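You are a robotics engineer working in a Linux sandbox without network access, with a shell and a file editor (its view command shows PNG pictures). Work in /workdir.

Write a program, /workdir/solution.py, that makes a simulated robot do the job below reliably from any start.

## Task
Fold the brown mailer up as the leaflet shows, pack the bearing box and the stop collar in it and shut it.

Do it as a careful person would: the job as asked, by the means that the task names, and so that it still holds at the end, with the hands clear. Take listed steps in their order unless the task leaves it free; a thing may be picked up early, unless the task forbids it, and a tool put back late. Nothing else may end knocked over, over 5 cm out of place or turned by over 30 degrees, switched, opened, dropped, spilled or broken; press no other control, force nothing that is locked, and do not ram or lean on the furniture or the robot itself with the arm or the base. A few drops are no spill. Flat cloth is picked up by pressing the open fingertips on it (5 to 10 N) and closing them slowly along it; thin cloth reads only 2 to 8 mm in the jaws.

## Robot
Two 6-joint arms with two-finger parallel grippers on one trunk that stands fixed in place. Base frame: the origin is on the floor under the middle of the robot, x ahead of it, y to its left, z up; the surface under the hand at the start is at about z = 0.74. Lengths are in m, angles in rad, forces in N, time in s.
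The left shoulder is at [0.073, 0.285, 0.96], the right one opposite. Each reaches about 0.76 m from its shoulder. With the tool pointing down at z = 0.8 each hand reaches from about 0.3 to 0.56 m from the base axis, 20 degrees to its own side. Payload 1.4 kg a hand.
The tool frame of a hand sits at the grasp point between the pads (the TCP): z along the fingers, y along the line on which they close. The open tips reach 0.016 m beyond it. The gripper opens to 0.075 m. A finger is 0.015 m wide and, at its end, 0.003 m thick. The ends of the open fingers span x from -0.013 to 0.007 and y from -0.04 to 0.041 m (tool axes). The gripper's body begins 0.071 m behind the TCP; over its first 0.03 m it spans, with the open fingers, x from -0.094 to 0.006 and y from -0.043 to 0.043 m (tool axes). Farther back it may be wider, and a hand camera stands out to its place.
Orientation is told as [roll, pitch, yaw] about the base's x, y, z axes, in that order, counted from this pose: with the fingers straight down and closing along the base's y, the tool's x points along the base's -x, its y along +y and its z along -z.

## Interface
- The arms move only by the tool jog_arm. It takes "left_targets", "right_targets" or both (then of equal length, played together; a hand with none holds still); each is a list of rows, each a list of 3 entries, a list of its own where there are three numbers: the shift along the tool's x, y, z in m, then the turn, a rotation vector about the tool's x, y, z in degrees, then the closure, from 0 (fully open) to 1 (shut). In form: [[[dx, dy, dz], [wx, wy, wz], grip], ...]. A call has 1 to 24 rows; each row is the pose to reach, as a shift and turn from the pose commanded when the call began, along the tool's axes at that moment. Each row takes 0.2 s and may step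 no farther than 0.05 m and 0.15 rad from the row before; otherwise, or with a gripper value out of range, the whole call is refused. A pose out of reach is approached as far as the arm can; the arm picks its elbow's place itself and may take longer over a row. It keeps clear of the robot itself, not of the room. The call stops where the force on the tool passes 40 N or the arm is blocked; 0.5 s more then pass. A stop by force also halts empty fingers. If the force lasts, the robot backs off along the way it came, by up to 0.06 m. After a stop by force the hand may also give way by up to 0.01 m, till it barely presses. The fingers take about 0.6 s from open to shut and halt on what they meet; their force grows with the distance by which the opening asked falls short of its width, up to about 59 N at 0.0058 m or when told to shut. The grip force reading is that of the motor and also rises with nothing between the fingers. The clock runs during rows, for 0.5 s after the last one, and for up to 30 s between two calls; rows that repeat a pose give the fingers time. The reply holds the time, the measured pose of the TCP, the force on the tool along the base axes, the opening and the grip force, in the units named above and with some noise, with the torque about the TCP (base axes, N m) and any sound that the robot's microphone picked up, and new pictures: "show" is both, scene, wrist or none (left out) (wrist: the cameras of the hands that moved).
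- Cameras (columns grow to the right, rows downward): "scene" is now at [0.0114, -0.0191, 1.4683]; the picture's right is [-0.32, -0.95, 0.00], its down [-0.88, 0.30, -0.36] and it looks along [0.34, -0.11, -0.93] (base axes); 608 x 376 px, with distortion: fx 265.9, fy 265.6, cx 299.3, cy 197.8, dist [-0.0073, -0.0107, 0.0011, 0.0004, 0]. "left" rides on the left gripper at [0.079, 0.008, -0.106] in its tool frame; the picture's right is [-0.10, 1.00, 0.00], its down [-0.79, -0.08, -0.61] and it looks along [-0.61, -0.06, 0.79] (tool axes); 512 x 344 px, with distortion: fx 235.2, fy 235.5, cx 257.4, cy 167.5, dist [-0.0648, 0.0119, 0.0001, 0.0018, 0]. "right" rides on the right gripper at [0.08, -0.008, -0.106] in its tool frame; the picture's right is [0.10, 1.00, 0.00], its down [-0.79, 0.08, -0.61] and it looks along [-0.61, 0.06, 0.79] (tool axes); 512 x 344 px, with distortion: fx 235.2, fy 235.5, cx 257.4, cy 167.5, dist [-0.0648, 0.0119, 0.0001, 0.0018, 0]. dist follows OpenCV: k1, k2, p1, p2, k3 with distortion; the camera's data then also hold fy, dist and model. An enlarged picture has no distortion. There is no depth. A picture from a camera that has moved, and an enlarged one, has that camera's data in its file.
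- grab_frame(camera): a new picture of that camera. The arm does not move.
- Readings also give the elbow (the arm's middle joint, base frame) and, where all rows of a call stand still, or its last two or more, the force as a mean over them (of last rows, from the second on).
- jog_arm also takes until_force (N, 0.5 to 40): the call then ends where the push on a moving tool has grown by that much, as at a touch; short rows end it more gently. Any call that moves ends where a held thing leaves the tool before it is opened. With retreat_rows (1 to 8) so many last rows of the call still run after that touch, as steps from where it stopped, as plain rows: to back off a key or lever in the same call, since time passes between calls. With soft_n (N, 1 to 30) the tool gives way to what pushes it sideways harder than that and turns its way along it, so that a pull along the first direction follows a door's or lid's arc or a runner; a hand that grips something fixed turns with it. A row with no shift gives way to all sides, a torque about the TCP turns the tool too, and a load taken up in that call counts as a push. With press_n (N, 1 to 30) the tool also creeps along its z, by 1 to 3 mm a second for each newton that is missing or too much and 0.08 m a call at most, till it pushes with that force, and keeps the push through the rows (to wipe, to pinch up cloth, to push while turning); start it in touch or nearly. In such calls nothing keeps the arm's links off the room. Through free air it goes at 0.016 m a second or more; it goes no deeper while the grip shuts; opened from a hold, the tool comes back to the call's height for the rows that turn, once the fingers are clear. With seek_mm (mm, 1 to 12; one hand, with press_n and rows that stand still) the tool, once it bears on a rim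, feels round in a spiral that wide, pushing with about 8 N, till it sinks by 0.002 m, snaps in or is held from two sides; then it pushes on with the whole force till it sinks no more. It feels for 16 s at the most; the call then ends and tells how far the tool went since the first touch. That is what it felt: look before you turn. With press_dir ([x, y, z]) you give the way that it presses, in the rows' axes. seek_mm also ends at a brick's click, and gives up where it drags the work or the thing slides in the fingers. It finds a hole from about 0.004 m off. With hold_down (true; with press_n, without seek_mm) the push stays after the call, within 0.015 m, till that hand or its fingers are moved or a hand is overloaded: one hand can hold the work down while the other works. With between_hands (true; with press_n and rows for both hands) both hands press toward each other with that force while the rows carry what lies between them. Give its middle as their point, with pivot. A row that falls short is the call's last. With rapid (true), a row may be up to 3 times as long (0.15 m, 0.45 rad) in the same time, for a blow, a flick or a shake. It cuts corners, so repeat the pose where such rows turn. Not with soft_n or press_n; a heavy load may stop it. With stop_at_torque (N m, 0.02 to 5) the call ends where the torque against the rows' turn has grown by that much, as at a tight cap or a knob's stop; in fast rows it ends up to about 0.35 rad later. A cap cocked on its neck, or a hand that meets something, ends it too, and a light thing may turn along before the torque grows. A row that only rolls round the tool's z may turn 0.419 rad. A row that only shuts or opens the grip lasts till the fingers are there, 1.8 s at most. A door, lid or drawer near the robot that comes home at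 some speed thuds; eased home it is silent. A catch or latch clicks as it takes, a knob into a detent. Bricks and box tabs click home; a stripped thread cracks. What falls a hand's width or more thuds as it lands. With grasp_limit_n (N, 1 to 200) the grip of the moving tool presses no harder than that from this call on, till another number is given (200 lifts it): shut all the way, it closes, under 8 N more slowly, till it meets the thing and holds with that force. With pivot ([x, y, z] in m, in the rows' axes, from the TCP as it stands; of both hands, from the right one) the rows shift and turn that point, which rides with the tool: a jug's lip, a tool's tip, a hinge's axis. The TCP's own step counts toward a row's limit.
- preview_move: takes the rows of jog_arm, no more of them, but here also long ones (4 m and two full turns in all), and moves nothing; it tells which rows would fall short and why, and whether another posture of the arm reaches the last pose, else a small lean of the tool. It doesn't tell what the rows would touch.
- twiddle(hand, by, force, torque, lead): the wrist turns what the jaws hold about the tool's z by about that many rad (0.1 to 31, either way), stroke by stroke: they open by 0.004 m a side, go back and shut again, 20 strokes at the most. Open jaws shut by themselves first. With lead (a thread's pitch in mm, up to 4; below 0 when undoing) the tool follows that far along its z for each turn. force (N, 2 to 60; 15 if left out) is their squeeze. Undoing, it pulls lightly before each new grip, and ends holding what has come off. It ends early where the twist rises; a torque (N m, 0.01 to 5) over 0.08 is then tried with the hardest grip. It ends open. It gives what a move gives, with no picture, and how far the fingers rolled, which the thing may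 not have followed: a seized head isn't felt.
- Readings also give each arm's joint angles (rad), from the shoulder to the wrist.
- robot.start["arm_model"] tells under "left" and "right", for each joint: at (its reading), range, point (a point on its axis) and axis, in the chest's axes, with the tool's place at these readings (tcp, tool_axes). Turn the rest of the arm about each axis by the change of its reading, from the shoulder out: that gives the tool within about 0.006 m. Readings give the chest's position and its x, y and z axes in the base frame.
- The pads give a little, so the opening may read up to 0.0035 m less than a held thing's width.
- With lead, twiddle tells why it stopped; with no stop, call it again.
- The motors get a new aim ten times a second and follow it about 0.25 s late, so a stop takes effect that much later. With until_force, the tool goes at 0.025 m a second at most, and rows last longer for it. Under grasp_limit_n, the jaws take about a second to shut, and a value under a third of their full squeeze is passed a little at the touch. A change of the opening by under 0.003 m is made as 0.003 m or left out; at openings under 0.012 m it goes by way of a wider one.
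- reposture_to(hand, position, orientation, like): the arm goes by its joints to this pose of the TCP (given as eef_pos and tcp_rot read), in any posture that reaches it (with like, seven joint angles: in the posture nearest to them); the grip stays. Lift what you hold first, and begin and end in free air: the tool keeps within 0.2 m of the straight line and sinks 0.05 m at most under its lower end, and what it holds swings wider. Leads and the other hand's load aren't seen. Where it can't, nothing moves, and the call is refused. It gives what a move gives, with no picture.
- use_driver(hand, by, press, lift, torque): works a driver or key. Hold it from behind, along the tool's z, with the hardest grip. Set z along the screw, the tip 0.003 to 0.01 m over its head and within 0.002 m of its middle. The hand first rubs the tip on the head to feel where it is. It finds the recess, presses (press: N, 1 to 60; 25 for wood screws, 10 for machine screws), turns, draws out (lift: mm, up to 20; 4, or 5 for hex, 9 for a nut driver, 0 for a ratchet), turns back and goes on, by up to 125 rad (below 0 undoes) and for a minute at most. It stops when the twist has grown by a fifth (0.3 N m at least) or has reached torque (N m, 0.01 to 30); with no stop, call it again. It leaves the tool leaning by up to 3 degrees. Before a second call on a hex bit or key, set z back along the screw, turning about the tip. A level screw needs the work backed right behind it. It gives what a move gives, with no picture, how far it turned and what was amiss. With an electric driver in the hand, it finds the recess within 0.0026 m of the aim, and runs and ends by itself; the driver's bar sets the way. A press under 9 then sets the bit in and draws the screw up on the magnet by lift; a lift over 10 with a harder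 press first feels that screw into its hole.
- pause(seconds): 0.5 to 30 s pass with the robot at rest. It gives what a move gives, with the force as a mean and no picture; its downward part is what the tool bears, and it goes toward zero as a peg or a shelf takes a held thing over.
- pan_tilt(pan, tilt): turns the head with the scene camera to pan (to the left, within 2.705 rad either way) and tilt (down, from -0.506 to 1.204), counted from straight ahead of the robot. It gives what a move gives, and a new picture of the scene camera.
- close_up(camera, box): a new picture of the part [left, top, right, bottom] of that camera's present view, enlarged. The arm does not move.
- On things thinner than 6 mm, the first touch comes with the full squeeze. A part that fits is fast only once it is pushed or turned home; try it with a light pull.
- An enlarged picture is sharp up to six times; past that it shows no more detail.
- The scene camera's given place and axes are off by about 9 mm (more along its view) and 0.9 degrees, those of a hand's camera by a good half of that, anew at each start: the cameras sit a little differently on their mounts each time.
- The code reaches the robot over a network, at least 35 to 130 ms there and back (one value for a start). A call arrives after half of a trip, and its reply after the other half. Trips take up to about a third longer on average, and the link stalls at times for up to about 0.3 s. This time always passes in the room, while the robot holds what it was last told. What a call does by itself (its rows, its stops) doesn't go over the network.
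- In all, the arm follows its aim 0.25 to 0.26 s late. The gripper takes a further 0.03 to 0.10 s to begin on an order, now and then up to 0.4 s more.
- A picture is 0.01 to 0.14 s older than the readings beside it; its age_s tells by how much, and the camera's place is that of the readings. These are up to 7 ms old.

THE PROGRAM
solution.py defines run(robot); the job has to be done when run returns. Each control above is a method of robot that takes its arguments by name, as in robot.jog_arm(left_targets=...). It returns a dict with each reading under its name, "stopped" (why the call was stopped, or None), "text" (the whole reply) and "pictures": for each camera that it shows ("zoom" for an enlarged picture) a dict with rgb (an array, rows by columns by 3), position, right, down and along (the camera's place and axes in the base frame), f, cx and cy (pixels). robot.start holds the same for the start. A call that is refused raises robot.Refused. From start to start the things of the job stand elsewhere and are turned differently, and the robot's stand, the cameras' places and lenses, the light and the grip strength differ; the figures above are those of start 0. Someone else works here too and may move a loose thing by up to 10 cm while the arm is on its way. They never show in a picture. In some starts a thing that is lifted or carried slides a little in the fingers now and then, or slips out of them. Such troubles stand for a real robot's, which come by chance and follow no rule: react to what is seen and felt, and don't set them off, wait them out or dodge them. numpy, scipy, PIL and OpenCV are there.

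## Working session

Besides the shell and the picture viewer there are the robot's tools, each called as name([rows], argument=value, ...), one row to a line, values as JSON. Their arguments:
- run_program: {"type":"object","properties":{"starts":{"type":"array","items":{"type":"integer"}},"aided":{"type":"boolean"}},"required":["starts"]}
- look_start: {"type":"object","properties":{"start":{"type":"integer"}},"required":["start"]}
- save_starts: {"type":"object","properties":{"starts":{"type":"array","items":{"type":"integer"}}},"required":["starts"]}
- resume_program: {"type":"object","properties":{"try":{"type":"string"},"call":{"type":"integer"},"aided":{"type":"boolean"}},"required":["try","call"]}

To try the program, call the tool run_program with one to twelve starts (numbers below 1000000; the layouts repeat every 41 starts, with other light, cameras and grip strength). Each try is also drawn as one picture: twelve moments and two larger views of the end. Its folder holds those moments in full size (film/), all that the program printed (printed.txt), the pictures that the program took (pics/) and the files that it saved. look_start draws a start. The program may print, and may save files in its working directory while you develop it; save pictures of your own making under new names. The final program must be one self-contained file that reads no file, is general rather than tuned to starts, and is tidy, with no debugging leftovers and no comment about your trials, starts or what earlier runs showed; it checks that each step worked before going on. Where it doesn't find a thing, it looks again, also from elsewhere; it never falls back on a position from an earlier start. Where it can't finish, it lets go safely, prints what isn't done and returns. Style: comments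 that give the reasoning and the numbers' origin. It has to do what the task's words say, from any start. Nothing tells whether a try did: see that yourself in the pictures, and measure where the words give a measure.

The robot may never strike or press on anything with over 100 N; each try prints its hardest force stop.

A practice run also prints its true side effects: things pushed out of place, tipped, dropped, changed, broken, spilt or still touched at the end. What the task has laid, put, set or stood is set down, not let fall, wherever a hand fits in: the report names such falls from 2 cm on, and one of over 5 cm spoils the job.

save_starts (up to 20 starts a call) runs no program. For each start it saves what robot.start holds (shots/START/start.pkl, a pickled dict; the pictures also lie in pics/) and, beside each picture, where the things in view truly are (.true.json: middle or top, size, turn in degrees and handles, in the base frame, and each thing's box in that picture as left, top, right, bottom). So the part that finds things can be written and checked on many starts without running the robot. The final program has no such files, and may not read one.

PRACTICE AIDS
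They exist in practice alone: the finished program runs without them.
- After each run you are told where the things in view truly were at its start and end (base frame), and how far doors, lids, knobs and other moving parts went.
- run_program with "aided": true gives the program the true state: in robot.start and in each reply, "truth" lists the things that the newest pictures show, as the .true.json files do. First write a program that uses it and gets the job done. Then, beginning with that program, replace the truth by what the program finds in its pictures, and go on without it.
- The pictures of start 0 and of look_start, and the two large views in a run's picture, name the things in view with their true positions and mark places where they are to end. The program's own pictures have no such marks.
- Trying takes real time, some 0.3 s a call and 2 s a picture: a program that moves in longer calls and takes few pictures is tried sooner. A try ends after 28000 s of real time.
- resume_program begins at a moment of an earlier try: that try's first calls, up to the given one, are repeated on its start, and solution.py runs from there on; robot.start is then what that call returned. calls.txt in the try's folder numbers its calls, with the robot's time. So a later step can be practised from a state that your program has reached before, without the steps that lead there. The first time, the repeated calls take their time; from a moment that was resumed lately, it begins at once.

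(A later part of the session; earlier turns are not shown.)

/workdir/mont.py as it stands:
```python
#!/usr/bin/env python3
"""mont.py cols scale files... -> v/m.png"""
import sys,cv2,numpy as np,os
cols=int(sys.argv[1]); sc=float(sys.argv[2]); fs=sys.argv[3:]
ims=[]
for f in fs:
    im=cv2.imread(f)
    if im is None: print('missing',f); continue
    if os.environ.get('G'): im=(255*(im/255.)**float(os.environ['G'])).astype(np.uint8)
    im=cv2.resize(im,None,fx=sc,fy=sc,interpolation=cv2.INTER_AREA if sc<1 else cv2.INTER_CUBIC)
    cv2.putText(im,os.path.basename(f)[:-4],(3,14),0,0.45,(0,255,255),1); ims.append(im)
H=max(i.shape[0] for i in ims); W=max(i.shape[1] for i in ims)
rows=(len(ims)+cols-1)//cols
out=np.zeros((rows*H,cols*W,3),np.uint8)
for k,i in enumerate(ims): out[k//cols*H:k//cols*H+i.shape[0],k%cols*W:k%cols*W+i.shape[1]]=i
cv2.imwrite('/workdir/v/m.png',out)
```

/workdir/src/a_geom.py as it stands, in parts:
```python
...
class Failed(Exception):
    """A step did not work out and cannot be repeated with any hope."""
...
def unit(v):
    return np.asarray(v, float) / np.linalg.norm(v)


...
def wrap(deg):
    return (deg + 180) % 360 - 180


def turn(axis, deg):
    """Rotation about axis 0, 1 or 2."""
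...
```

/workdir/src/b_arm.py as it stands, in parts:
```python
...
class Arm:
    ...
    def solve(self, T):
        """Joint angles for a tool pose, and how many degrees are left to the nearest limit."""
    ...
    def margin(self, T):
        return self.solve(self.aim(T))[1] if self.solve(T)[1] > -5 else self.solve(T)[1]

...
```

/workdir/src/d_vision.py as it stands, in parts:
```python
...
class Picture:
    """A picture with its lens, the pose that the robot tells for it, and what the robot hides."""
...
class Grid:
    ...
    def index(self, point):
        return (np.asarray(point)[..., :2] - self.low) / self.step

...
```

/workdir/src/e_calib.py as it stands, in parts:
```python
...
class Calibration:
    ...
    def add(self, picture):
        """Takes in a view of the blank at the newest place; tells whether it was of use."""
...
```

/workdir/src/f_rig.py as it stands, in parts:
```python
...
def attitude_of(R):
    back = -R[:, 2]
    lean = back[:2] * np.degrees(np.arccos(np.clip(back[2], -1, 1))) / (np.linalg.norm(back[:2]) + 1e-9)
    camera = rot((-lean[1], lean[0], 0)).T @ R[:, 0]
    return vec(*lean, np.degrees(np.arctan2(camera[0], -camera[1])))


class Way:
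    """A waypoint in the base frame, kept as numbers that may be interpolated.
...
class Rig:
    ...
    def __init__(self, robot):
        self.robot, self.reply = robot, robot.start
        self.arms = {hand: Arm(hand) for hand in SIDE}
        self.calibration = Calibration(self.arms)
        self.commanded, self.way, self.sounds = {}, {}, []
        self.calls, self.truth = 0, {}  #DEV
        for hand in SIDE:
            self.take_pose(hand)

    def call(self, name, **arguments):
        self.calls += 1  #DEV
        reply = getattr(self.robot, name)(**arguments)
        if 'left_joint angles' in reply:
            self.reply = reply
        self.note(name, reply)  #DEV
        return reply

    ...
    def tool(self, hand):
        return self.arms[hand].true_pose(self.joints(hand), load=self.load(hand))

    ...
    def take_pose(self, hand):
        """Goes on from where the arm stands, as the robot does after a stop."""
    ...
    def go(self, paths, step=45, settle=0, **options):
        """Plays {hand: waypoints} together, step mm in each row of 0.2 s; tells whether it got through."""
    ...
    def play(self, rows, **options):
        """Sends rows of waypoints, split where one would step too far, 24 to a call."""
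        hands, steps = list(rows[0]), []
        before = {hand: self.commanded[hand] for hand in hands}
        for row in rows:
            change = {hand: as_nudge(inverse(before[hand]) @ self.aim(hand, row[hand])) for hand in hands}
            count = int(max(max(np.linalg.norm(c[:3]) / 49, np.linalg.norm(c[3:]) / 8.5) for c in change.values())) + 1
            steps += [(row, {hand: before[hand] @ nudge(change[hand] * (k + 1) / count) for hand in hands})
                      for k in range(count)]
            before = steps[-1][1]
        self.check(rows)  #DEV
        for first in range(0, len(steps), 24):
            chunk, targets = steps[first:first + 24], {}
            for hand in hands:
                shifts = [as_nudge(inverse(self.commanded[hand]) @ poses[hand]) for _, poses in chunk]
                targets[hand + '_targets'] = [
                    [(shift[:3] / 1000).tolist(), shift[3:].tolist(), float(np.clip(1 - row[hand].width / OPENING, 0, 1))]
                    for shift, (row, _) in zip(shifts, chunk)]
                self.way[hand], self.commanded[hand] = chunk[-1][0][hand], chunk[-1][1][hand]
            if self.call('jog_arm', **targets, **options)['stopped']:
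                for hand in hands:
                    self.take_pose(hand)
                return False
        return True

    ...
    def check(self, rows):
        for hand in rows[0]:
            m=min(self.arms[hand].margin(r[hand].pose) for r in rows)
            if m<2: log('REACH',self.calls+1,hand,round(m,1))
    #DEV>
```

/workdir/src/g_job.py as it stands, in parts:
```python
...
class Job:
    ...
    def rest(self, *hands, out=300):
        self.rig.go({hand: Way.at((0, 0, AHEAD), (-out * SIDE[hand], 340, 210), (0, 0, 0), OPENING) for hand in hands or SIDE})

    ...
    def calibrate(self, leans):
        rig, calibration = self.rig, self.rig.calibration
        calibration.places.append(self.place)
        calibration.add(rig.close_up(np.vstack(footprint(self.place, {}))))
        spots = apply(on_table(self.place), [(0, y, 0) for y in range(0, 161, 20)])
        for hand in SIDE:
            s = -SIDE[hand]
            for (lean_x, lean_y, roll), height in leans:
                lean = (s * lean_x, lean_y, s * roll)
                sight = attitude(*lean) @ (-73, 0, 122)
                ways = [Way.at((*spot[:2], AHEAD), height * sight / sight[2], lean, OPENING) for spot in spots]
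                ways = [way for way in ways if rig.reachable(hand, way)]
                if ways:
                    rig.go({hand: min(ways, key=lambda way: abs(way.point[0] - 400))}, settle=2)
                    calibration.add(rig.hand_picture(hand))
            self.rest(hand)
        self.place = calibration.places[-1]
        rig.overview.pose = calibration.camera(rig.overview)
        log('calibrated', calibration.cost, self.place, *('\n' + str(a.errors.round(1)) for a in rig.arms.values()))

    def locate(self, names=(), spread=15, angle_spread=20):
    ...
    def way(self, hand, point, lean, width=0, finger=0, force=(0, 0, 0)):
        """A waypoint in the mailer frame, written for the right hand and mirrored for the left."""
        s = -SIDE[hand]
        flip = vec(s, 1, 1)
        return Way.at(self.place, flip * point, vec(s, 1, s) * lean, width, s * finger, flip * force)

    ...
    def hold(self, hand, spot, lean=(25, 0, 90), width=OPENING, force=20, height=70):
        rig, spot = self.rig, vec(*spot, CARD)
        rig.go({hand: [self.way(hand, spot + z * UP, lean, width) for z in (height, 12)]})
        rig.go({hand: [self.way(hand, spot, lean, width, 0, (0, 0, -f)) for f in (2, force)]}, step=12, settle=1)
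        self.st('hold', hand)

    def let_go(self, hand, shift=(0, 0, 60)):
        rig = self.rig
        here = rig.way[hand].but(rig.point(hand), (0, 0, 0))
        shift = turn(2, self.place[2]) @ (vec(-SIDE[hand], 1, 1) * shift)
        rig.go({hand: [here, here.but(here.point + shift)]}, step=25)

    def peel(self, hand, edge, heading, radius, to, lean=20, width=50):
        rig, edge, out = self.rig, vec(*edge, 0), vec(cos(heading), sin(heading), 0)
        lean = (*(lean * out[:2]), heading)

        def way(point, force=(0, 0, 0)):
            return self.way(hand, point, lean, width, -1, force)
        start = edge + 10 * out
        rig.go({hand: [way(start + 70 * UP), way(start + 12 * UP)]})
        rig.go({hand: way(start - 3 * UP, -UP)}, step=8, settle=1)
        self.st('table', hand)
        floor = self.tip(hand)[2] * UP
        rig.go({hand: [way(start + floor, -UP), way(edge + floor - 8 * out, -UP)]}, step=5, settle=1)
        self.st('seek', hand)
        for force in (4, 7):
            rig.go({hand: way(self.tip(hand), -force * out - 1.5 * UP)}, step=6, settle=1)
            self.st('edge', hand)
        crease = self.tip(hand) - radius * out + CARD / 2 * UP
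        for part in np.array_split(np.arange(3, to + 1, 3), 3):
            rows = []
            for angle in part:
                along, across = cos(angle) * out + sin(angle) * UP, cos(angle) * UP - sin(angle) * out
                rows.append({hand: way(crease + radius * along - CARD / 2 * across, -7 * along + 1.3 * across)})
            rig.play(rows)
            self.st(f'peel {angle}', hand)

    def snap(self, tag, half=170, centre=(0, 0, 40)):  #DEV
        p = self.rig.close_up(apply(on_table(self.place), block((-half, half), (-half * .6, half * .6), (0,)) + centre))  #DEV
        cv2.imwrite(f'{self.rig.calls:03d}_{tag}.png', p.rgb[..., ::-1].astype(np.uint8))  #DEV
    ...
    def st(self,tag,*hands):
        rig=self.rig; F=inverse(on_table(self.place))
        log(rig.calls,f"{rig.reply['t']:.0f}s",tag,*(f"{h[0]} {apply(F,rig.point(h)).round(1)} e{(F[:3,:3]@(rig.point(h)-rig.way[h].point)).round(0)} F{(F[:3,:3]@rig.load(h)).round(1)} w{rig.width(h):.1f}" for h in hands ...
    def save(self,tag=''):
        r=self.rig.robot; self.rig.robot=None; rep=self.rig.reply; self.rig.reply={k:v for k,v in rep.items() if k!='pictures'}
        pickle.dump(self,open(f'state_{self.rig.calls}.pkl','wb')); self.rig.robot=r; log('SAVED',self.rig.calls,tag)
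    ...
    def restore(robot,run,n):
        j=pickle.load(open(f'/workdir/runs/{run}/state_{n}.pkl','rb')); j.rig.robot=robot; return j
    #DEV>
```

```bash
cd /workdir && cat > vv <<'E'
#!/bin/bash
d=$(ls -dt /workdir/runs/*/ | head -1); G=0.6 /workdir/mont.py ${1:-3} ${2:-0.7} $d/[0-9]*${3}.png
E
chmod +x vv; ./rr; ./vv 2
```

```text
/workdir/runs/020_start17/
locate [380.3 12 -82.3 26.3] moved [2.3 -2 0.7] 238 0.92 | RBE=30 M[376, 11, 742] -83.0
SAVED 105 
107 175s hold l [7.4 -22.1 4.3] e[-3 -2 1] F[0.3 -0.2 21.6] w74.9 | RBE=30 M[376, 11, 741] -83.0
108 178s out r [154.2 98.5 9.2] e[4 3 4] F[0.4 1.8 0.3] w30.0 | RBE=30 M[376, 11, 741] -83.0
109 180s under r [111.4 93.7 7.8] e[3 -1 -4] F[0 0.9 -0.1] w30.0 | RBE=32 M[376, 11, 741] -83.0
110 181s fork r [103.6 92.9 16.6] e[1 -2 2] F[0.2 -2.1 0] w6.1 | RBE=45 M[376, 11, 741] -83.0
112 183s th 20 45 r [101.5 92.9 19.1] e[2 4 -5] F[-0.3 2.8 -1.6] w6.5 | BW=8 RBE=48 M[376, 11, 741] -83.0
113 184s th 45 42 r [104.2 85.3 30.1] e[4 8 -5] F[-1.3 4.3 -2.5] w7.4 | BW=28 RBE=46 M[376, 11, 741] -83.0
STOP 114 stopped in row 5 (right hand): the held thing left the tool; the commanded pose is now the measured one
 > 114 stopped in row 5 (right hand): the held thing left the tool; the commanded pose is now the measured one
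114 186s th 70 28 r [109.1 64.8 32] e[-0 0 0] F[-0.3 0.5 0.5] w7.0 | BW=53 RBE=39 M[379, 15, 742] -79.0
115 188s th 90 0 r [113.6 59.7 33.3] e[10 3 -7] F[0.9 -0.4 -1.3] w7.5 | BW=79 FW=2 LFE=1 LOW=1 RBE=16 M[372, 20, 745] -77.0 tilt 2
SAVED 116 
STOP 117 stopped in row 1 (right hand): the held thing left the tool; the commanded pose is now the measured one
 > 117 stopped in row 1 (right hand): the held thing left the tool; the commanded pose is now the measured one
117 190s th 90 -10 r [111.2 59.6 36.8] e[0 1 -0] F[0.6 1.8 -0.6] w8.3 | BW=75 FW=2 LFE=1 lid=-1 RBE=14 M[366, 21, 744] -77.0 tilt 2
REACH 118 right -0.4
118 191s th 90 -20 r [107.3 61.4 39.9] e[4 0 -0] F[0.7 -0.7 0] w7.5 | BW=76 FW=2 LFE=1 RBE=-1 M[359, 24, 744] -76.0 tilt 2
REACH 119 right -13.8
 > 119 right hand out of reach, approached as far as the arm can: row 1 (row 1: joint 6 at its end (1 is at the shoulder); short by 0.001 m and 0.105 rad)
119 192s th 95 -30 r [107.8 62 40] e[6 2 -0] F[2.1 -0.4 0.1] w7.5 | BW=76 FW=2 LFE=1 RBE=-1 M[359, 24, 745] -76.0 tilt 2
REACH 121 right -10.0
121 194s open r [106.8 79.5 66] e[-1 4 31] F[-0.4 -0.8 8.6] w50.4 | BW=37 FW=1 LFE=1 lid=-1 RBE=13 RFE=1 M[345, 25, 741] -74.0
REACH 122 right -2.2
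122 196s free r [165.5 60.3 64.6] e[-3 -7 24] F[0.6 1.3 6.6] w50.4 | BW=37 FW=1 LFE=1 lid=-1 RBE=13 RFE=1 M[345, 25, 741] -74.0
SAVED 123 
28.03:09
```

View /workdir/v/m.png

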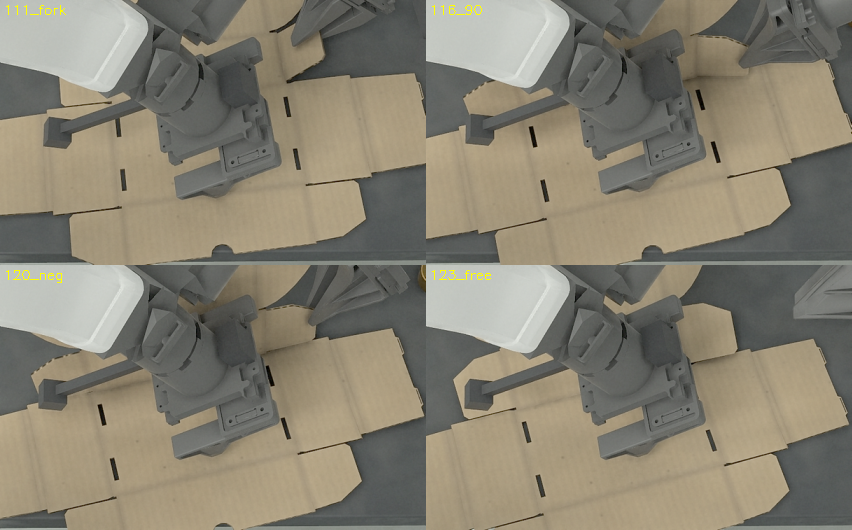

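```bash
cd /workdir
python3 - <<'E'
s=open('src/f_rig.py').read()
s=s.replace("""                for hand in hands:
                    self.take_pose(hand)
                return False""","""                for hand in SIDE:
                    self.take_pose(hand)
                return False""")
open('src/f_rig.py','w').write(s)
s=open('src/g_job.py').read()
a=s.index("        crease = self.tip(hand)"); b=s.index("    def snap(")
s=s[:a]+'''        crease, angle, lead = self.tip(hand) - radius * out + CARD / 2 * UP, 0, 0
        for _ in range(8):
            rows = []
            for a in angle + lead + np.arange(3, min(to - angle, 18) + 4, 3):
                along, across = cos(a) * out + sin(a) * UP, cos(a) * UP - sin(a) * out
                rows.append({hand: way(crease + radius * along - CARD / 2 * across, -7 * along + 1.3 * across)})
            rig.play(rows)
            spoke = self.tip(hand) - crease
            angle = np.degrees(np.arctan2(spoke[2], spoke @ out))
            lead = a - angle
            self.st(f'peel {a:.0f} {angle:.0f} r{np.linalg.norm(spoke):.1f}', hand)
            if angle > to - 3:
                break
        return crease

    def slide(self, goal, corner=(146, 63), squeeze=2.5):
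        rig, place = self.rig, self.place
        change = vec(*(goal[:2] - place[:2]), wrap(goal[2] - place[2]))
        spoke = vec(*corner, 0)

        def tip(hand, share, back, z, force=0, down=0):
            at, s = place + share * change, -SIDE[hand]
            away = unit(np.sign(spoke)) * s
            return Way.at(at, s * spoke + back * away + z * UP, (0, -5, 0), 0, 0, -force * unit(s * spoke) - down * UP)
        rig.go({h: [tip(h, 0, 14, 60), tip(h, 0, 14, 10)] for h in SIDE})
        rig.go({h: [tip(h, 0, 14, -1, 0, 2), tip(h, 0, 0, -1, squeeze + 1, 2)] for h in SIDE}, step=7, settle=1)
        self.st('in')
        rig.go({h: [tip(h, k, 0, -1, squeeze, 2) for k in np.linspace(0, 1, 6)[1:]] for h in SIDE}, step=15, settle=2)
        self.place = np.array(goal, float)
        self.st('slid')
        rig.go({h: [tip(h, 1, 12, 2), tip(h, 1, 18, 60)] for h in SIDE}, step=20)

'''+s[b:]
open('src/g_job.py','w').write(s)
E
cat > solution.py <<'E'
import sys; sys.path.insert(0,'/workdir/src')
from g_job import *
def run(robot):
    j=Job.restore(robot,'018_start17',73); rig=j.rig; R,Lh='right','left'
    j.slide(vec(420,0,-90)); j.rest(); j.locate(); j.save()
    j.hold(Lh,(0,40),(35,0,90),0,15)
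    c=j.peel(R,(30,-119),-90,WALL,55,18,75); j.snap('peel')
    j.let_go(R,(0,-15,30)); j.st('rel',R); j.save()
E
```

```text
(no output)
```

resume_program(try="018_start17", call=73, aided=true)

```text
start 17: the program ran to its end; ended at 172 s after 23 calls; force stops 0; side effects: spares mailer is still touched; picture: runs/021_start17/film.png
truly, at the start (base frame, m): brown mailer middle [0.416, -0.052, 0.741], turned -105.0 degrees; bearing box middle [0.534, 0.222, 0.749], turned 45.0 degrees; brown mailer inside top [0.42, -0.053, 0.743], turned -105.0 degrees; stop collar middle [0.528, -0.239, 0.748], turned 26.0 degrees; brown mailer right inner wall middle [0.367, -0.24, 0.742], turned to -0.0 degrees (shut 90.0, open 0.0); brown mailer right wall top middle [0.376, -0.207, 0.742], turned to -0.0 degrees (shut 90.0, open 0.0); brown mailer right outer wall middle [0.385, -0.173, 0.742], turned to 0.0 degrees (shut 90.0, open 0.0); brown mailer right front ear middle [0.303, -0.141, 0.742], turned to 0.0 degrees (shut 90.0, open 0.0); brown mailer left inner wall middle [0.465, 0.136, 0.742], turned to 0.0 degrees (shut 90.0, open 0.0)
truly, at the end (base frame, m): brown mailer middle [0.404, -0.002, 0.741], turned -93.0 degrees; bearing box middle [0.534, 0.222, 0.749], turned 45.0 degrees; brown mailer inside top [0.408, -0.002, 0.743], turned -93.0 degrees; stop collar middle [0.528, -0.239, 0.748], turned 26.0 degrees; brown mailer back wall middle [0.492, -0.007, 0.741], turned to 0.0 degrees (shut 90.0, open 0.0); brown mailer left back ear middle [0.496, 0.108, 0.742], turned to 0.0 degrees (shut 90.0, open 0.0); brown mailer left outer wall middle [0.41, 0.123, 0.741], turned to -0.0 degrees (shut 90.0, open 0.0);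 brown mailer front wall middle [0.316, 0.002, 0.742], turned to 0.0 degrees (shut 90.0, open 0.0); brown mailer right back ear middle [0.484, -0.122, 0.742], turned to 0.0 degrees (shut 90.0, open 0.0); brown mailer lid middle [0.578, -0.011, 0.741], turned to -0.0 degrees (shut 90.0, open 0.0); brown mailer right outer wall middle [0.397, -0.127, 0.741], turned to -0.0 degrees (shut 90.0, open 0.0); brown mailer left wall top middle [0.412, 0.157, 0.742], turned to 0.2 degrees (shut 90.0, open 0.0); brown mailer left front ear middle [0.323, 0.117, 0.742], turned to -0.0 degrees (shut 90.0, open 0.0); brown mailer left lid wing middle [0.584, 0.094, 0.742], turned to 0.0 degrees (shut 90.0, open 0.0); brown mailer right wall top middle [0.395, -0.162, 0.742], turned to 0.0 degrees (shut 90.0, open 0.0); brown mailer right front ear middle [0.311, -0.112, 0.742], turned to 0.0 degrees (shut 90.0, open 0.0)
truly, parts that move: brown mailer right inner wall turns from 90 (shut) to 0 (open) degrees: -0 at the start, -0 to -0 on the way, 0 at the end; brown mailer right wall top turns from 90 (shut) to 0 (open) degrees: -0 at the start, -0 to -0 on the way, 0 at the end; brown mailer right outer wall turns from 90 (shut) to 0 (open) degrees: 0 at the start, 0 to 0 on the way, -0 at the end; brown mailer right front ear turns from 90 (shut) to 0 (open) degrees: 0 at the start, 0 to 0 on the way, 0 at the end; brown mailer left inner wall turns from 90 (shut) to 0 (open) degrees: 0 at the start, 0 to 0 on the way, 0 at the end; brown mailer left wall top turns from 90 (shut) to 0 (open) degrees: 0.2 at the start, 0.2 to 0.2 on the way, 0.2 at the end; brown mailer left outer wall turns from 90 (shut) to 0 (open) degrees: 0 at the start, 0 to 0 on the way, -0 at the end; brown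 mailer left front ear turns from 90 (shut) to 0 (open) degrees: 0 at the start, 0 to 0 on the way, -0 at the end
```

```bash
cd /workdir && ./rr; ./vv 2
```

```text
/workdir/runs/021_start17/
75 126s in l [-145.1 -65.3 -1.1] e[1 -2 -0] F[-3.2 -1.8 0.3] w0.0 r [144.8 69.6 1.3] e[-1 7 2] F[3.3 2.9 4.1] w0.0 | M[387, -5, 741] -93.0
76 128s slid l [-149.3 -74.8 -1.2] e[-3 -12 -0] F[-2.8 -3.1 2.1] w0.0 r [149.6 39.8 -0.5] e[4 -23 0] F[3.3 -3.5 2.5] w0.0 | M[401, -3, 742] -94.0
locate [408.3 -1.1 -92.5] moved [-11.7 -1.1 -2.5] 217 0.93 | M[404, -2, 742] -93.0
SAVED 79 
81 138s hold l [0.4 40.9 8] e[0 1 5] F[0.3 0.7 17.2] w0.0 | M[404, -2, 741] -93.0
REACH 82 right -22.9
 > 82 right hand out of reach, approached as far as the arm can: row 11 (row 11: joint 6 at its end (1 is at the shoulder); short by 0.022 m and 0.14 rad)
REACH 83 right -22.9
83 142s table r [81.3 -123.6 77.6] e[51 5 81] F[0.2 0.5 1.1] w75.0 | M[404, -2, 741] -93.0
REACH 84 right -22.9
84 147s seek r [73.4 -105.8 153] e[43 5 75] F[0.4 -0.6 0] w75.0 | M[404, -2, 741] -93.0
REACH 85 right -19.9
85 151s edge r [93.9 -56.3 236.1] e[21 49 83] F[-0.3 0.8 -0.7] w75.0 | M[404, -2, 741] -93.0
REACH 86 right -13.3
86 156s edge r [87.7 24.8 325.8] e[-6 81 90] F[-1.3 1.7 1.7] w75.0 | M[404, -2, 741] -93.0
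REACH 87 right -20.1
 > 87 right hand out of reach, approached as far as the arm can: row 1 (row 1: joint 4 at its end (1 is at the shoulder); short by 0.021 m and 0.0 rad)
87 157s peel 21 11 r53.9 r [84.8 35 338] e[-3 7 -10] F[1 -1.7 -2.1] w75.0 | M[404, -2, 741] -93.0
REACH 88 right -33.8
88 159s peel 42 1 r56.8 r [92.4 31.2 328.3] e[5 -9 -40] F[-1 1.3 0.5] w75.0 | M[404, -2, 741] -93.0
REACH 89 right -51.4
89 161s peel 63 -9 r72.6 r [105 18.2 315.7] e[17 -40 -67] F[1 -2.3 -2] w75.0 | M[404, -2, 741] -93.0
REACH 90 right -67.0
90 163s peel 84 -18 r82.2 r [113.6 13.5 303.6] e[26 -66 -86] F[0.3 0.4 -0.3] w75.0 | M[404, -2, 741] -93.0
REACH 91 right -78.8
91 165s peel 105 -23 r93.5 r [119.7 7.1 292.5] e[32 -96 -96] F[0.2 -0.3 -0.8] w75.0 | M[404, -2, 741] -93.0
REACH 92 right -85.0
92 167s peel 126 -28 r99.0 r [120.8 5.1 284.1] e[33 -119 -95] F[-1 -1 1.2] w75.0 | M[404, -2, 741] -93.0
REACH 93 right -85.7
93 169s peel 147 -34 r101.3 r [117.5 7.4 273.3] e[30 -132 -90] F[-0.1 -0.5 -0.4] w75.0 | M[404, -2, 741] -93.0
REACH 94 right -84.3
94 171s peel 168 -38 r96.5 r [110.8 13.8 269.7] e[23 -135 -72] F[1.3 -2.1 0.1] w75.0 | M[404, -2, 741] -93.0
REACH 96 right -16.6
96 172s rel r [117.1 -25.2 281] e[6 -24 -19] F[0.1 0.6 -1.2] w75.0 | M[404, -2, 741] -93.0
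SAVED 96 
28.03:12
```

View /workdir/v/m.png

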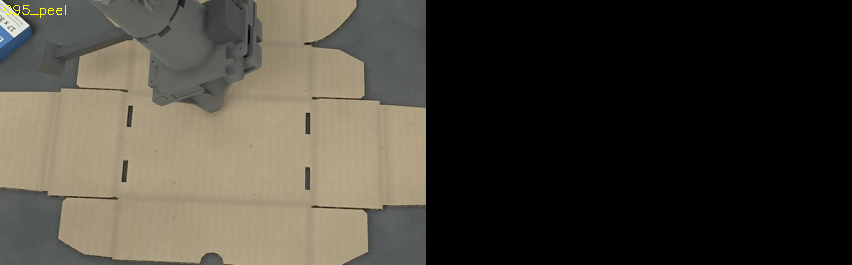

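```bash
cd /workdir && python3 - <<'E'
s=open('src/f_rig.py').read()
s=s.replace("""            if m<2: log('REACH',self.calls+1,hand,round(m,1))""","""            if m<2: log('REACH',self.calls+1,hand,round(m,1),*[self.arms[hand].solve(r[hand].pose)[0].round() for r in rows if self.arms[hand].margin(r[hand].pose)==m][:1])
            if m<-4: raise Failed('reach')""")
open('src/f_rig.py','w').write(s)
s=open('src/g_job.py').read()
s=s.replace("lean = (*(lean * out[:2]), heading)","finger = 1 if heading < -45 else -1\n        lean = (*(lean * out[:2]), heading + 90 * (1 + finger))")
s=s.replace("return self.way(hand, point, lean, width, -1, force)","return self.way(hand, point, lean, width, finger, force)")
open('src/g_job.py','w').write(s)
E
cat > solution.py <<'E'
import sys; sys.path.insert(0,'/workdir/src')
from g_job import *
def run(robot):
    j=Job.restore(robot,'021_start17',79); rig=j.rig; R,Lh='right','left'
    j.hold(Lh,(0,32),(45,0,60),0,20)
    c=j.peel(R,(40,-119),-90,WALL,55,18,75); j.snap('peel'); j.save()
    j.let_go(R,(0,-15,30)); j.st('rel',R); j.save()
E
```

```text
(no output)
```

resume_program(try="021_start17", call=79, aided=true)

```text
start 17: the program ran to its end; ended at 151 s after 10 calls; force stops 0; side effects: spares mailer is still touched; picture: runs/022_start17/film.png
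truly, at the start (base frame, m): brown mailer middle [0.416, -0.052, 0.741], turned -105.0 degrees; bearing box middle [0.534, 0.222, 0.749], turned 45.0 degrees; brown mailer inside top [0.42, -0.053, 0.743], turned -105.0 degrees; stop collar middle [0.528, -0.239, 0.748], turned 26.0 degrees; brown mailer right inner wall middle [0.367, -0.24, 0.742], turned to -0.0 degrees (shut 90.0, open 0.0); brown mailer right wall top middle [0.376, -0.207, 0.742], turned to -0.0 degrees (shut 90.0, open 0.0); brown mailer right outer wall middle [0.385, -0.173, 0.742], turned to 0.0 degrees (shut 90.0, open 0.0); brown mailer right front ear middle [0.303, -0.141, 0.742], turned to 0.0 degrees (shut 90.0, open 0.0); brown mailer left inner wall middle [0.465, 0.136, 0.742], turned to 0.0 degrees (shut 90.0, open 0.0)
truly, at the end (base frame, m): brown mailer middle [0.406, -0.002, 0.741], turned -92.0 degrees; bearing box middle [0.534, 0.222, 0.749], turned 45.0 degrees; brown mailer inside top [0.41, -0.002, 0.743], turned -92.0 degrees; stop collar middle [0.528, -0.239, 0.748], turned 26.0 degrees; brown mailer back wall middle [0.494, -0.005, 0.742], turned to 0.0 degrees (shut 90.0, open 0.0); brown mailer front wall middle [0.318, 0.001, 0.741], turned to -0.0 degrees (shut 90.0, open 0.0); brown mailer right front ear middle [0.315, -0.114, 0.742], turned to 0.0 degrees (shut 90.0, open 0.0); brown mailer left outer wall middle [0.41, 0.123, 0.742], turned to 0.0 degrees (shut 90.0, open 0.0); brown mailer left back ear middle [0.496, 0.11, 0.742], turned to 0.0 degrees (shut 90.0, open 0.0); brown mailer right outer wall middle [0.401, -0.127, 0.742], turned to 0.0 degrees (shut 90.0, open 0.0); brown mailer right back ear middle [0.488, -0.12, 0.742], turned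 to 0.0 degrees (shut 90.0, open 0.0); brown mailer lid middle [0.58, -0.008, 0.742], turned to -0.0 degrees (shut 90.0, open 0.0); brown mailer left wall top middle [0.411, 0.158, 0.742], turned to 0.2 degrees (shut 90.0, open 0.0); brown mailer left front ear middle [0.323, 0.116, 0.742], turned to 0.0 degrees (shut 90.0, open 0.0); brown mailer right wall top middle [0.4, -0.162, 0.742], turned to 0.0 degrees (shut 90.0, open 0.0); brown mailer left lid wing middle [0.584, 0.097, 0.742], turned to 0.0 degrees (shut 90.0, open 0.0)
truly, parts that move: brown mailer right inner wall turns from 90 (shut) to 0 (open) degrees: -0 at the start, -0 to -0 on the way, 0 at the end; brown mailer right wall top turns from 90 (shut) to 0 (open) degrees: -0 at the start, -0 to -0 on the way, 0 at the end; brown mailer right outer wall turns from 90 (shut) to 0 (open) degrees: 0 at the start, 0 to 0 on the way, 0 at the end; brown mailer right front ear turns from 90 (shut) to 0 (open) degrees: 0 at the start, 0 to 0 on the way, 0 at the end; brown mailer left inner wall turns from 90 (shut) to 0 (open) degrees: 0 at the start, 0 to 0 on the way, 0 at the end; brown mailer left wall top turns from 90 (shut) to 0 (open) degrees: 0.2 at the start, 0.2 to 0.2 on the way, 0.2 at the end; brown mailer left outer wall turns from 90 (shut) to 0 (open) degrees: 0 at the start, 0 to 0 on the way, 0 at the end; brown mailer left front ear turns from 90 (shut) to 0 (open) degrees: 0 at the start, 0 to 0 on the way, 0 at the end
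```

```bash
cd /workdir && ./rr
```

```text
/workdir/runs/022_start17/
81 138s hold l [1.1 29.7 7.7] e[1 -2 5] F[0.2 0 21.7] w0.0 | M[404, -2, 741] -93.0
83 142s table r [39.6 -128 1.1] e[-0 1 4] F[0.1 -0.8 4.9] w74.9 | M[404, -2, 741] -93.0
84 144s seek r [41.6 -118.6 0.3] e[2 -8 -1] F[-0.3 -1.5 0.4] w75.0 | M[404, -2, 741] -93.0
85 146s edge r [41.2 -118.8 0.3] e[-0 -0 -0] F[-0.8 -3.6 1.3] w75.0 | M[404, -2, 741] -93.0
86 147s edge r [42.2 -121 -0.6] e[1 -2 -1] F[0.3 -7.3 0.4] w75.0 | M[404, -2, 741] -93.0
87 149s peel 21 56 r38.3 r [33.3 -78.9 31.7] e[-9 38 10] F[0.8 -0.1 0.9] w75.0 | M[406, -2, 741] -92.0
SAVED 88 
89 151s rel r [37.3 -92.2 58.1] e[4 2 -4] F[0.3 0.7 -0.8] w75.0 | M[406, -2, 741] -92.0
SAVED 89 
28.03:14
```

```bash
cd /workdir && python3 - <<'E'
s=open('src/g_job.py').read()
s=s.replace("    #DEV<\n","""    #DEV<
    def peek(self,hand,tag,half=22):
        rig=self.rig; c=Picture(rig.robot.start['pictures'][hand]) if False else None
        T=rig.way[hand].offset; a=rig.arms[hand]; s=-SIDE[hand]
        R=np.column_stack([(0.1*s,1,0),(-.79,.08*s,-.61),(-.61,.06*s,.79)]); q=R.T@(T+(3,0,0)-vec(79.5,-8*s,-106)); u=vec(257,167)+235*q[:2]/q[2]
        r=rig.call('close_up',camera=hand,box=[int(u[0]-half*1.5),int(u[1]-half),int(u[0]+half*1.5),int(u[1]+half)])
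        cv2.imwrite(f'{rig.calls:03d}_{tag}.png',r['pictures']['zoom']['rgb'][...,::-1])
""",1)
open('src/g_job.py','w').write(s)
E
cat > solution.py <<'E'
import sys; sys.path.insert(0,'/workdir/src')
from g_job import *
def run(robot):
    j=Job.restore(robot,'021_start17',79); rig=j.rig; hand,Lh='right','left'
    j.hold(Lh,(0,32),(45,0,60),0,20)
    edge,out,radius=vec(40,-119,0),vec(0,-1,0),WALL
    way=lambda p,f=(0,0,0): j.way(hand,p,(0,-18,90),75,1,f)
    start = edge + 10 * out
    rig.go({hand: [way(start + 70 * UP), way(start + 12 * UP)]})
    rig.go({hand: way(start - 3 * UP, -UP)}, step=8, settle=1); j.st('table', hand); j.peek(hand,'table')
    floor = j.tip(hand)[2] * UP
    rig.go({hand: [way(start + floor, -UP), way(edge + floor - 8 * out, -UP)]}, step=5, settle=1); j.st('seek', hand); j.peek(hand,'seek')
    for force in (4, 7):
        rig.go({hand: way(j.tip(hand), -force * out - 1.5 * UP)}, step=6, settle=1); j.st('edge', hand); j.peek(hand,'edge')
    crease = j.tip(hand) - radius * out + CARD / 2 * UP
    for a in (0,2,4,6,8,11,14,17):
        along, across = cos(a) * out + sin(a) * UP, cos(a) * UP - sin(a) * out
        rig.play([{hand: way(crease + radius * along - CARD / 2 * across, -7 * along + (0.5 if a==0 else 1.3) * across)}]*2); j.st(f'a{a}',hand); j.peek(hand,f'a{a}')
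E
```

```text
(no output)
```

resume_program(try="021_start17", call=79, aided=true)

```text
start 17: the program ran to its end; ended at 156 s after 27 calls; force stops 0; side effects: spares mailer is still touched; picture: runs/023_start17/film.png
truly, at the start (base frame, m): brown mailer middle [0.416, -0.052, 0.741], turned -105.0 degrees; bearing box middle [0.534, 0.222, 0.749], turned 45.0 degrees; brown mailer inside top [0.42, -0.053, 0.743], turned -105.0 degrees; stop collar middle [0.528, -0.239, 0.748], turned 26.0 degrees; brown mailer right inner wall middle [0.367, -0.24, 0.742], turned to -0.0 degrees (shut 90.0, open 0.0); brown mailer right wall top middle [0.376, -0.207, 0.742], turned to -0.0 degrees (shut 90.0, open 0.0); brown mailer right outer wall middle [0.385, -0.173, 0.742], turned to 0.0 degrees (shut 90.0, open 0.0); brown mailer right front ear middle [0.303, -0.141, 0.742], turned to 0.0 degrees (shut 90.0, open 0.0); brown mailer left inner wall middle [0.465, 0.136, 0.742], turned to 0.0 degrees (shut 90.0, open 0.0)
truly, at the end (base frame, m): brown mailer middle [0.405, -0.002, 0.741], turned -92.0 degrees; bearing box middle [0.534, 0.222, 0.749], turned 45.0 degrees; brown mailer inside top [0.409, -0.002, 0.743], turned -92.0 degrees; stop collar middle [0.528, -0.239, 0.748], turned 26.0 degrees; brown mailer back wall middle [0.493, -0.006, 0.742], turned to 0.0 degrees (shut 90.0, open 0.0); brown mailer front wall middle [0.317, 0.002, 0.741], turned to -0.0 degrees (shut 90.0, open 0.0); brown mailer right front ear middle [0.314, -0.113, 0.742], turned to 0.0 degrees (shut 90.0, open 0.0); brown mailer right outer wall middle [0.4, -0.127, 0.742], turned to 0.0 degrees (shut 90.0, open 0.0); brown mailer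 left back ear middle [0.497, 0.109, 0.742], turned to 0.0 degrees (shut 90.0, open 0.0); brown mailer left outer wall middle [0.41, 0.123, 0.742], turned to 0.0 degrees (shut 90.0, open 0.0); brown mailer right back ear middle [0.487, -0.121, 0.742], turned to 0.0 degrees (shut 90.0, open 0.0); brown mailer right wall top middle [0.398, -0.162, 0.742], turned to 0.0 degrees (shut 90.0, open 0.0); brown mailer lid middle [0.579, -0.009, 0.742], turned to -0.0 degrees (shut 90.0, open 0.0); brown mailer left wall top middle [0.412, 0.158, 0.742], turned to 0.2 degrees (shut 90.0, open 0.0); brown mailer left front ear middle [0.323, 0.117, 0.742], turned to 0.0 degrees (shut 90.0, open 0.0); brown mailer left lid wing middle [0.584, 0.096, 0.742], turned to 0.0 degrees (shut 90.0, open 0.0)
truly, parts that move: brown mailer right inner wall turns from 90 (shut) to 0 (open) degrees: -0 at the start, -0 to -0 on the way, 0 at the end; brown mailer right wall top turns from 90 (shut) to 0 (open) degrees: -0 at the start, -0 to -0 on the way, 0 at the end; brown mailer right outer wall turns from 90 (shut) to 0 (open) degrees: 0 at the start, 0 to 0 on the way, 0 at the end; brown mailer right front ear turns from 90 (shut) to 0 (open) degrees: 0 at the start, 0 to 0 on the way, 0 at the end; brown mailer left inner wall turns from 90 (shut) to 0 (open) degrees: 0 at the start, 0 to 0 on the way, 0 at the end; brown mailer left wall top turns from 90 (shut) to 0 (open) degrees: 0.2 at the start, 0.2 to 0.2 on the way, 0.2 at the end; brown mailer left front ear turns from 90 (shut) to 0 (open) degrees: 0 at the start, 0 to 0 on the way, 0 at the end; brown mailer left outer wall turns from 90 (shut) to 0 (open) degrees: 0 at the start, 0 to 0 on the way, 0 at the end
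```

```bash
cd /workdir && ./rr; ./vv 4 0.6
```

```text
/workdir/runs/023_start17/
81 138s hold l [0.4 31.2 7.6] e[0 -1 5] F[0.1 0.2 21] w0.0 | M[404, -2, 741] -93.0
83 142s table r [40.1 -129.5 0.8] e[0 -0 4] F[0.9 -0.4 3.4] w75.0 | M[404, -2, 741] -93.0
85 144s seek r [42.6 -118.3 0.5] e[3 -7 -0] F[0.9 -1.5 1] w75.0 | M[404, -2, 741] -93.0
87 146s edge r [40.6 -118.8 0.4] e[-2 -0 -0] F[-0.6 -2.6 0.7] w75.0 | M[404, -2, 741] -93.0
89 147s edge r [42.1 -121.1 -0.5] e[2 -2 -1] F[0.5 -7.2 0.8] w75.0 | M[404, -2, 741] -93.0
91 148s a0 r [42.5 -120.8 -0.5] e[0 0 -0] F[0.9 -6.6 -0.2] w75.0 | M[404, -2, 741] -93.0
93 150s a2 r [41.4 -120.5 0.4] e[-1 1 -1] F[-0.6 -6.2 -1.5] w75.0 | FW=1 M[404, -2, 741] -93.0
95 151s a4 r [41.1 -120.2 2.2] e[-1 1 -2] F[-1 -5.5 -1.9] w75.0 | FW=3 M[404, -2, 741] -93.0
97 152s a6 r [41.4 -119.9 3.6] e[-1 1 -3] F[-0.2 -5.3 -1.4] w75.0 | FW=4 M[404, -2, 741] -93.0
99 153s a8 r [40.5 -119 5.2] e[-2 2 -3] F[-1.6 -5.4 -1] w75.0 | FW=5 M[404, -2, 741] -93.0
101 154s a11 r [42.7 -118.4 6.7] e[1 2 -5] F[0.2 -5 -2.1] w75.0 | FW=6 M[405, -2, 741] -93.0
103 155s a14 r [42.5 -119.1 8.4] e[0 0 -6] F[0.2 -6.2 -2.5] w75.0 | FW=8 M[405, -2, 741] -93.0
105 156s a17 r [36.5 -83.4 22] e[-6 35 4] F[-0.2 -0.3 -1.5] w75.0 | M[405, -2, 741] -92.0
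28.03:15
```

View /workdir/v/m.png

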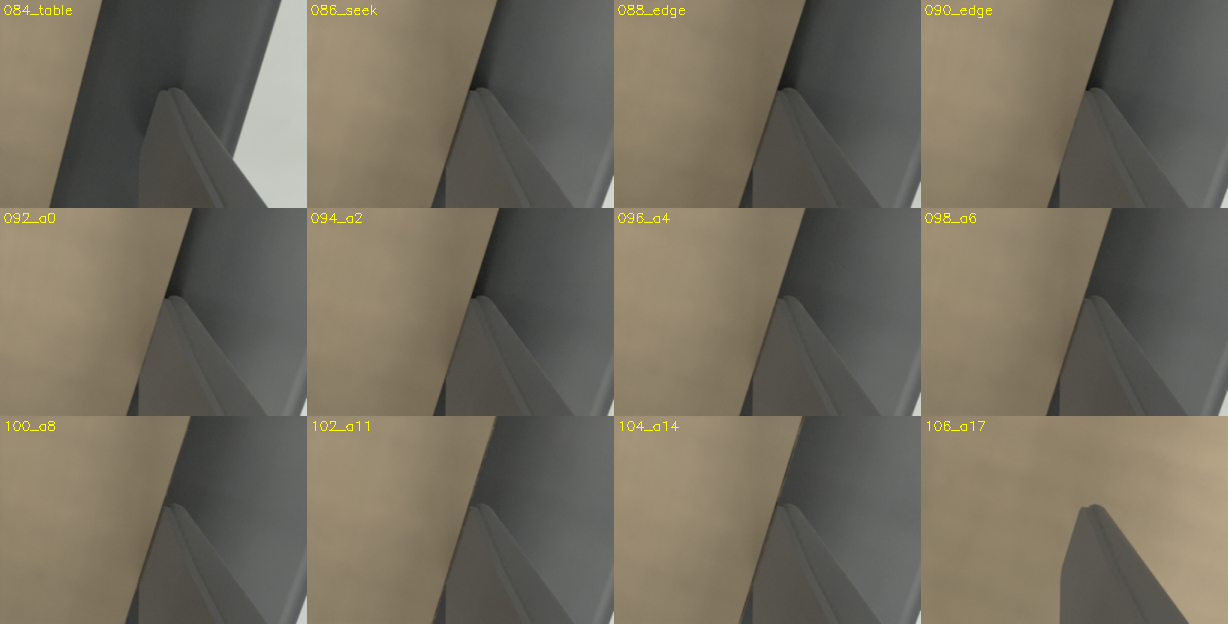

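```bash
cd /workdir && python3 - <<'E'
s=open('src/f_rig.py').read()
s=s.replace("float(np.clip(1 - row[hand].width / OPENING, 0, 1))]","\n                     1.0 if hand in self.gripping else float(np.clip(1 - row[hand].width / OPENING, 0, 1))]").replace("shift[3:].tolist(), \n","shift[3:].tolist(),\n")
s=s.replace("self.commanded, self.way, self.sounds = {}, {}, []","self.commanded, self.way, self.gripping = {}, {}, set()")
open('src/f_rig.py','w').write(s)
s=open('src/g_job.py').read()
s=s.replace("j.rig.robot=robot; return j","j.rig.robot=robot; j.rig.gripping=getattr(j.rig,'gripping',set()); return j")
a=s.index("    def peel("); b=s.index("    def slide(")
s=s[:a]+'''    def peel(self, hand, edge, heading, to, squeeze=15, press=26):
        rig, edge, out = self.rig, vec(*edge, 0), vec(cos(heading), sin(heading), 0)
        inner = -1 if heading < -45 else 1
        roll = heading + 90 * (1 - inner)

        def way(point, tilt, width, force=0):
            return self.way(hand, point, (*(-tilt * out[:2]), roll), width, inner, -force * UP)
        anchor = edge + (5 - OPENING) * out + CARD * UP
        rig.go({hand: [way(anchor + 70 * UP, -3, OPENING), way(anchor + 10 * UP, -3, OPENING)]})
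        rig.go({hand: [way(anchor, -4, OPENING, 2), way(anchor, -5, OPENING, press)]}, step=10, settle=1)
        self.st('down', hand); self.peek(hand, 'down', -1)  #DEV
        rig.gripping.add(hand)
        rig.go({hand: way(anchor, -5, OPENING - 5, press)}, settle=4, grasp_limit_n=squeeze)
        self.st('closed', hand); self.peek(hand, 'closed', -1)  #DEV
        width = rig.width(hand)
        for tilt in (0, 5, 10, 15, 20, to):
            rig.go({hand: way(anchor, tilt, width, press)}, settle=1)
            self.st(f'tilt {tilt} {attitude_of(turn(2, -self.place[2]) @ rig.tool(hand)[:3, :3]).round()} g{rig.reply[hand + "_gripper_force"]}', hand); self.peek(hand, f't{tilt}', -1)  #DEV
        rig.gripping.discard(hand)
        rig.go({hand: way(anchor, to, OPENING, 5)}, settle=1, grasp_limit_n=200)

'''+s[b:]
s=s.replace("def peek(self,hand,tag,half=22):","def peek(self,hand,tag,k=1,half=22):").replace("T=rig.way[hand].offset;","T=rig.way[hand].offset*(1,k,1);")
open('src/g_job.py','w').write(s)
E
cat > solution.py <<'E'
import sys; sys.path.insert(0,'/workdir/src')
from g_job import *
def run(robot):
    j=Job.restore(robot,'021_start17',79); rig=j.rig; hand,Lh='right','left'
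    j.peel(hand,(40,-119),-90,28); j.let_go(hand); j.st('free',hand); j.save()
E
```

```text
(no output)
```

resume_program(try="021_start17", call=79, aided=true)

```text
start 17: the program ran to its end; ended at 149 s after 19 calls; force stops 0; side effects: none; picture: runs/024_start17/film.png
truly, at the start (base frame, m): brown mailer middle [0.416, -0.052, 0.741], turned -105.0 degrees; bearing box middle [0.534, 0.222, 0.749], turned 45.0 degrees; brown mailer inside top [0.42, -0.053, 0.743], turned -105.0 degrees; stop collar middle [0.528, -0.239, 0.748], turned 26.0 degrees; brown mailer right inner wall middle [0.367, -0.24, 0.742], turned to -0.0 degrees (shut 90.0, open 0.0); brown mailer right wall top middle [0.376, -0.207, 0.742], turned to -0.0 degrees (shut 90.0, open 0.0); brown mailer right outer wall middle [0.385, -0.173, 0.742], turned to 0.0 degrees (shut 90.0, open 0.0); brown mailer right front ear middle [0.303, -0.141, 0.742], turned to 0.0 degrees (shut 90.0, open 0.0); brown mailer left inner wall middle [0.465, 0.136, 0.742], turned to 0.0 degrees (shut 90.0, open 0.0)
truly, at the end (base frame, m): brown mailer middle [0.401, -0.002, 0.742], turned -93.0 degrees; bearing box middle [0.534, 0.222, 0.749], turned 45.0 degrees; brown mailer inside top [0.405, -0.002, 0.743], turned -93.0 degrees; stop collar middle [0.528, -0.239, 0.748], turned 26.0 degrees; brown mailer front wall middle [0.314, 0.003, 0.748], turned to 11.3 degrees (shut 90.0, open 0.0); brown mailer right front ear middle [0.309, -0.112, 0.747], turned to 0.0 degrees (shut 90.0, open 0.0); brown mailer right outer wall middle [0.394, -0.127, 0.742], turned to 0.0 degrees (shut 90.0, open 0.0); brown mailer right wall top middle [0.392, -0.162, 0.742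], turned to 0.0 degrees (shut 90.0, open 0.0); brown mailer left front ear middle [0.322, 0.117, 0.747], turned to 0.0 degrees (shut 90.0, open 0.0); brown mailer right inner wall middle [0.39, -0.196, 0.742], turned to 0.0 degrees (shut 90.0, open 0.0); brown mailer back wall middle [0.489, -0.007, 0.742], turned to 0.0 degrees (shut 90.0, open 0.0); brown mailer right back ear middle [0.481, -0.122, 0.742], turned to 0.0 degrees (shut 90.0, open 0.0); brown mailer left outer wall middle [0.408, 0.123, 0.742], turned to 0.0 degrees (shut 90.0, open 0.0); brown mailer left wall top middle [0.41, 0.157, 0.742], turned to 0.2 degrees (shut 90.0, open 0.0); brown mailer left back ear middle [0.494, 0.108, 0.742], turned to 0.0 degrees (shut 90.0, open 0.0); brown mailer left inner wall middle [0.412, 0.192, 0.742], turned to 0.0 degrees (shut 90.0, open 0.0)
truly, parts that move: brown mailer right inner wall turns from 90 (shut) to 0 (open) degrees: -0 at the start, -0 to -0 on the way, 0 at the end; brown mailer right wall top turns from 90 (shut) to 0 (open) degrees: -0 at the start, -0 to -0 on the way, 0 at the end; brown mailer right outer wall turns from 90 (shut) to 0 (open) degrees: 0 at the start, 0 to 0 on the way, 0 at the end; brown mailer right front ear turns from 90 (shut) to 0 (open) degrees: 0 at the start, 0 to 0 on the way, 0 at the end; brown mailer left inner wall turns from 90 (shut) to 0 (open) degrees: 0 at the start, 0 to 0 on the way, 0 at the end; brown mailer left wall top turns from 90 (shut) to 0 (open) degrees: 0.2 at the start, 0.2 to 0.2 on the way, 0.2 at the end; brown mailer left front ear turns from 90 (shut) to 0 (open) degrees: 0 at the start, 0 to 0 on the way, 0 at the end; brown mailer left outer wall turns from 90 (shut) to 0 (open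) degrees: 0 at the start, 0 to 0 on the way, 0 at the end
```

```bash
cd /workdir && ./rr; ./vv 4 0.5
```

```text
/workdir/runs/024_start17/
81 138s down r [43.6 -50 4.4] e[4 -1 1] F[0.1 4.8 28.2] w74.5 | M[404, -2, 742] -93.0
83 139s closed r [45.1 -56.2 2.5] e[5 -7 -1] F[1.1 0.6 27.4] w67.3 | M[401, -2, 742] -93.0
85 140s tilt 0 [-1 1 90] g15.6 r [44.8 -55.9 3.5] e[5 -7 1] F[0.3 -1.4 26.6] w67.0 | FW=3 M[401, -2, 741] -93.0
87 141s tilt 5 [-1 6 89] g14.1 r [45.6 -57.5 4] e[6 -9 1] F[0.2 -2.4 26.8] w66.8 | FW=8 M[401, -2, 741] -93.0
89 142s tilt 10 [-2 11 89] g13.0 r [44.9 -59 4.6] e[5 -10 2] F[-0.6 -2.7 25.9] w66.6 | FW=13 M[401, -2, 741] -93.0
91 143s tilt 15 [-2 17 89] g11.2 r [45.9 -60.9 5.3] e[6 -12 2] F[0.7 -3.3 26.3] w66.2 | FW=19 M[401, -2, 741] -93.0
93 145s tilt 20 [-2 22 89] g9.4 r [45.2 -60.7 6.6] e[5 -12 4] F[0.1 -1.9 28.7] w65.9 | FW=24 M[401, -2, 741] -93.0
95 146s tilt 28 [-2 30 89] g11.1 r [46.1 -63 8.1] e[6 -14 5] F[1.6 -3.1 27] w64.6 | FW=33 M[401, -2, 741] -93.0
REACH 98 right -0.6 [41 56 61 84 -19 -50]
98 149s free r [41.5 -56.9 60.8] e[-1 -0 -4] F[-1.8 1.5 0.1] w74.9 | FW=11 M[401, -2, 742] -93.0
SAVED 98 
28.03:17
```

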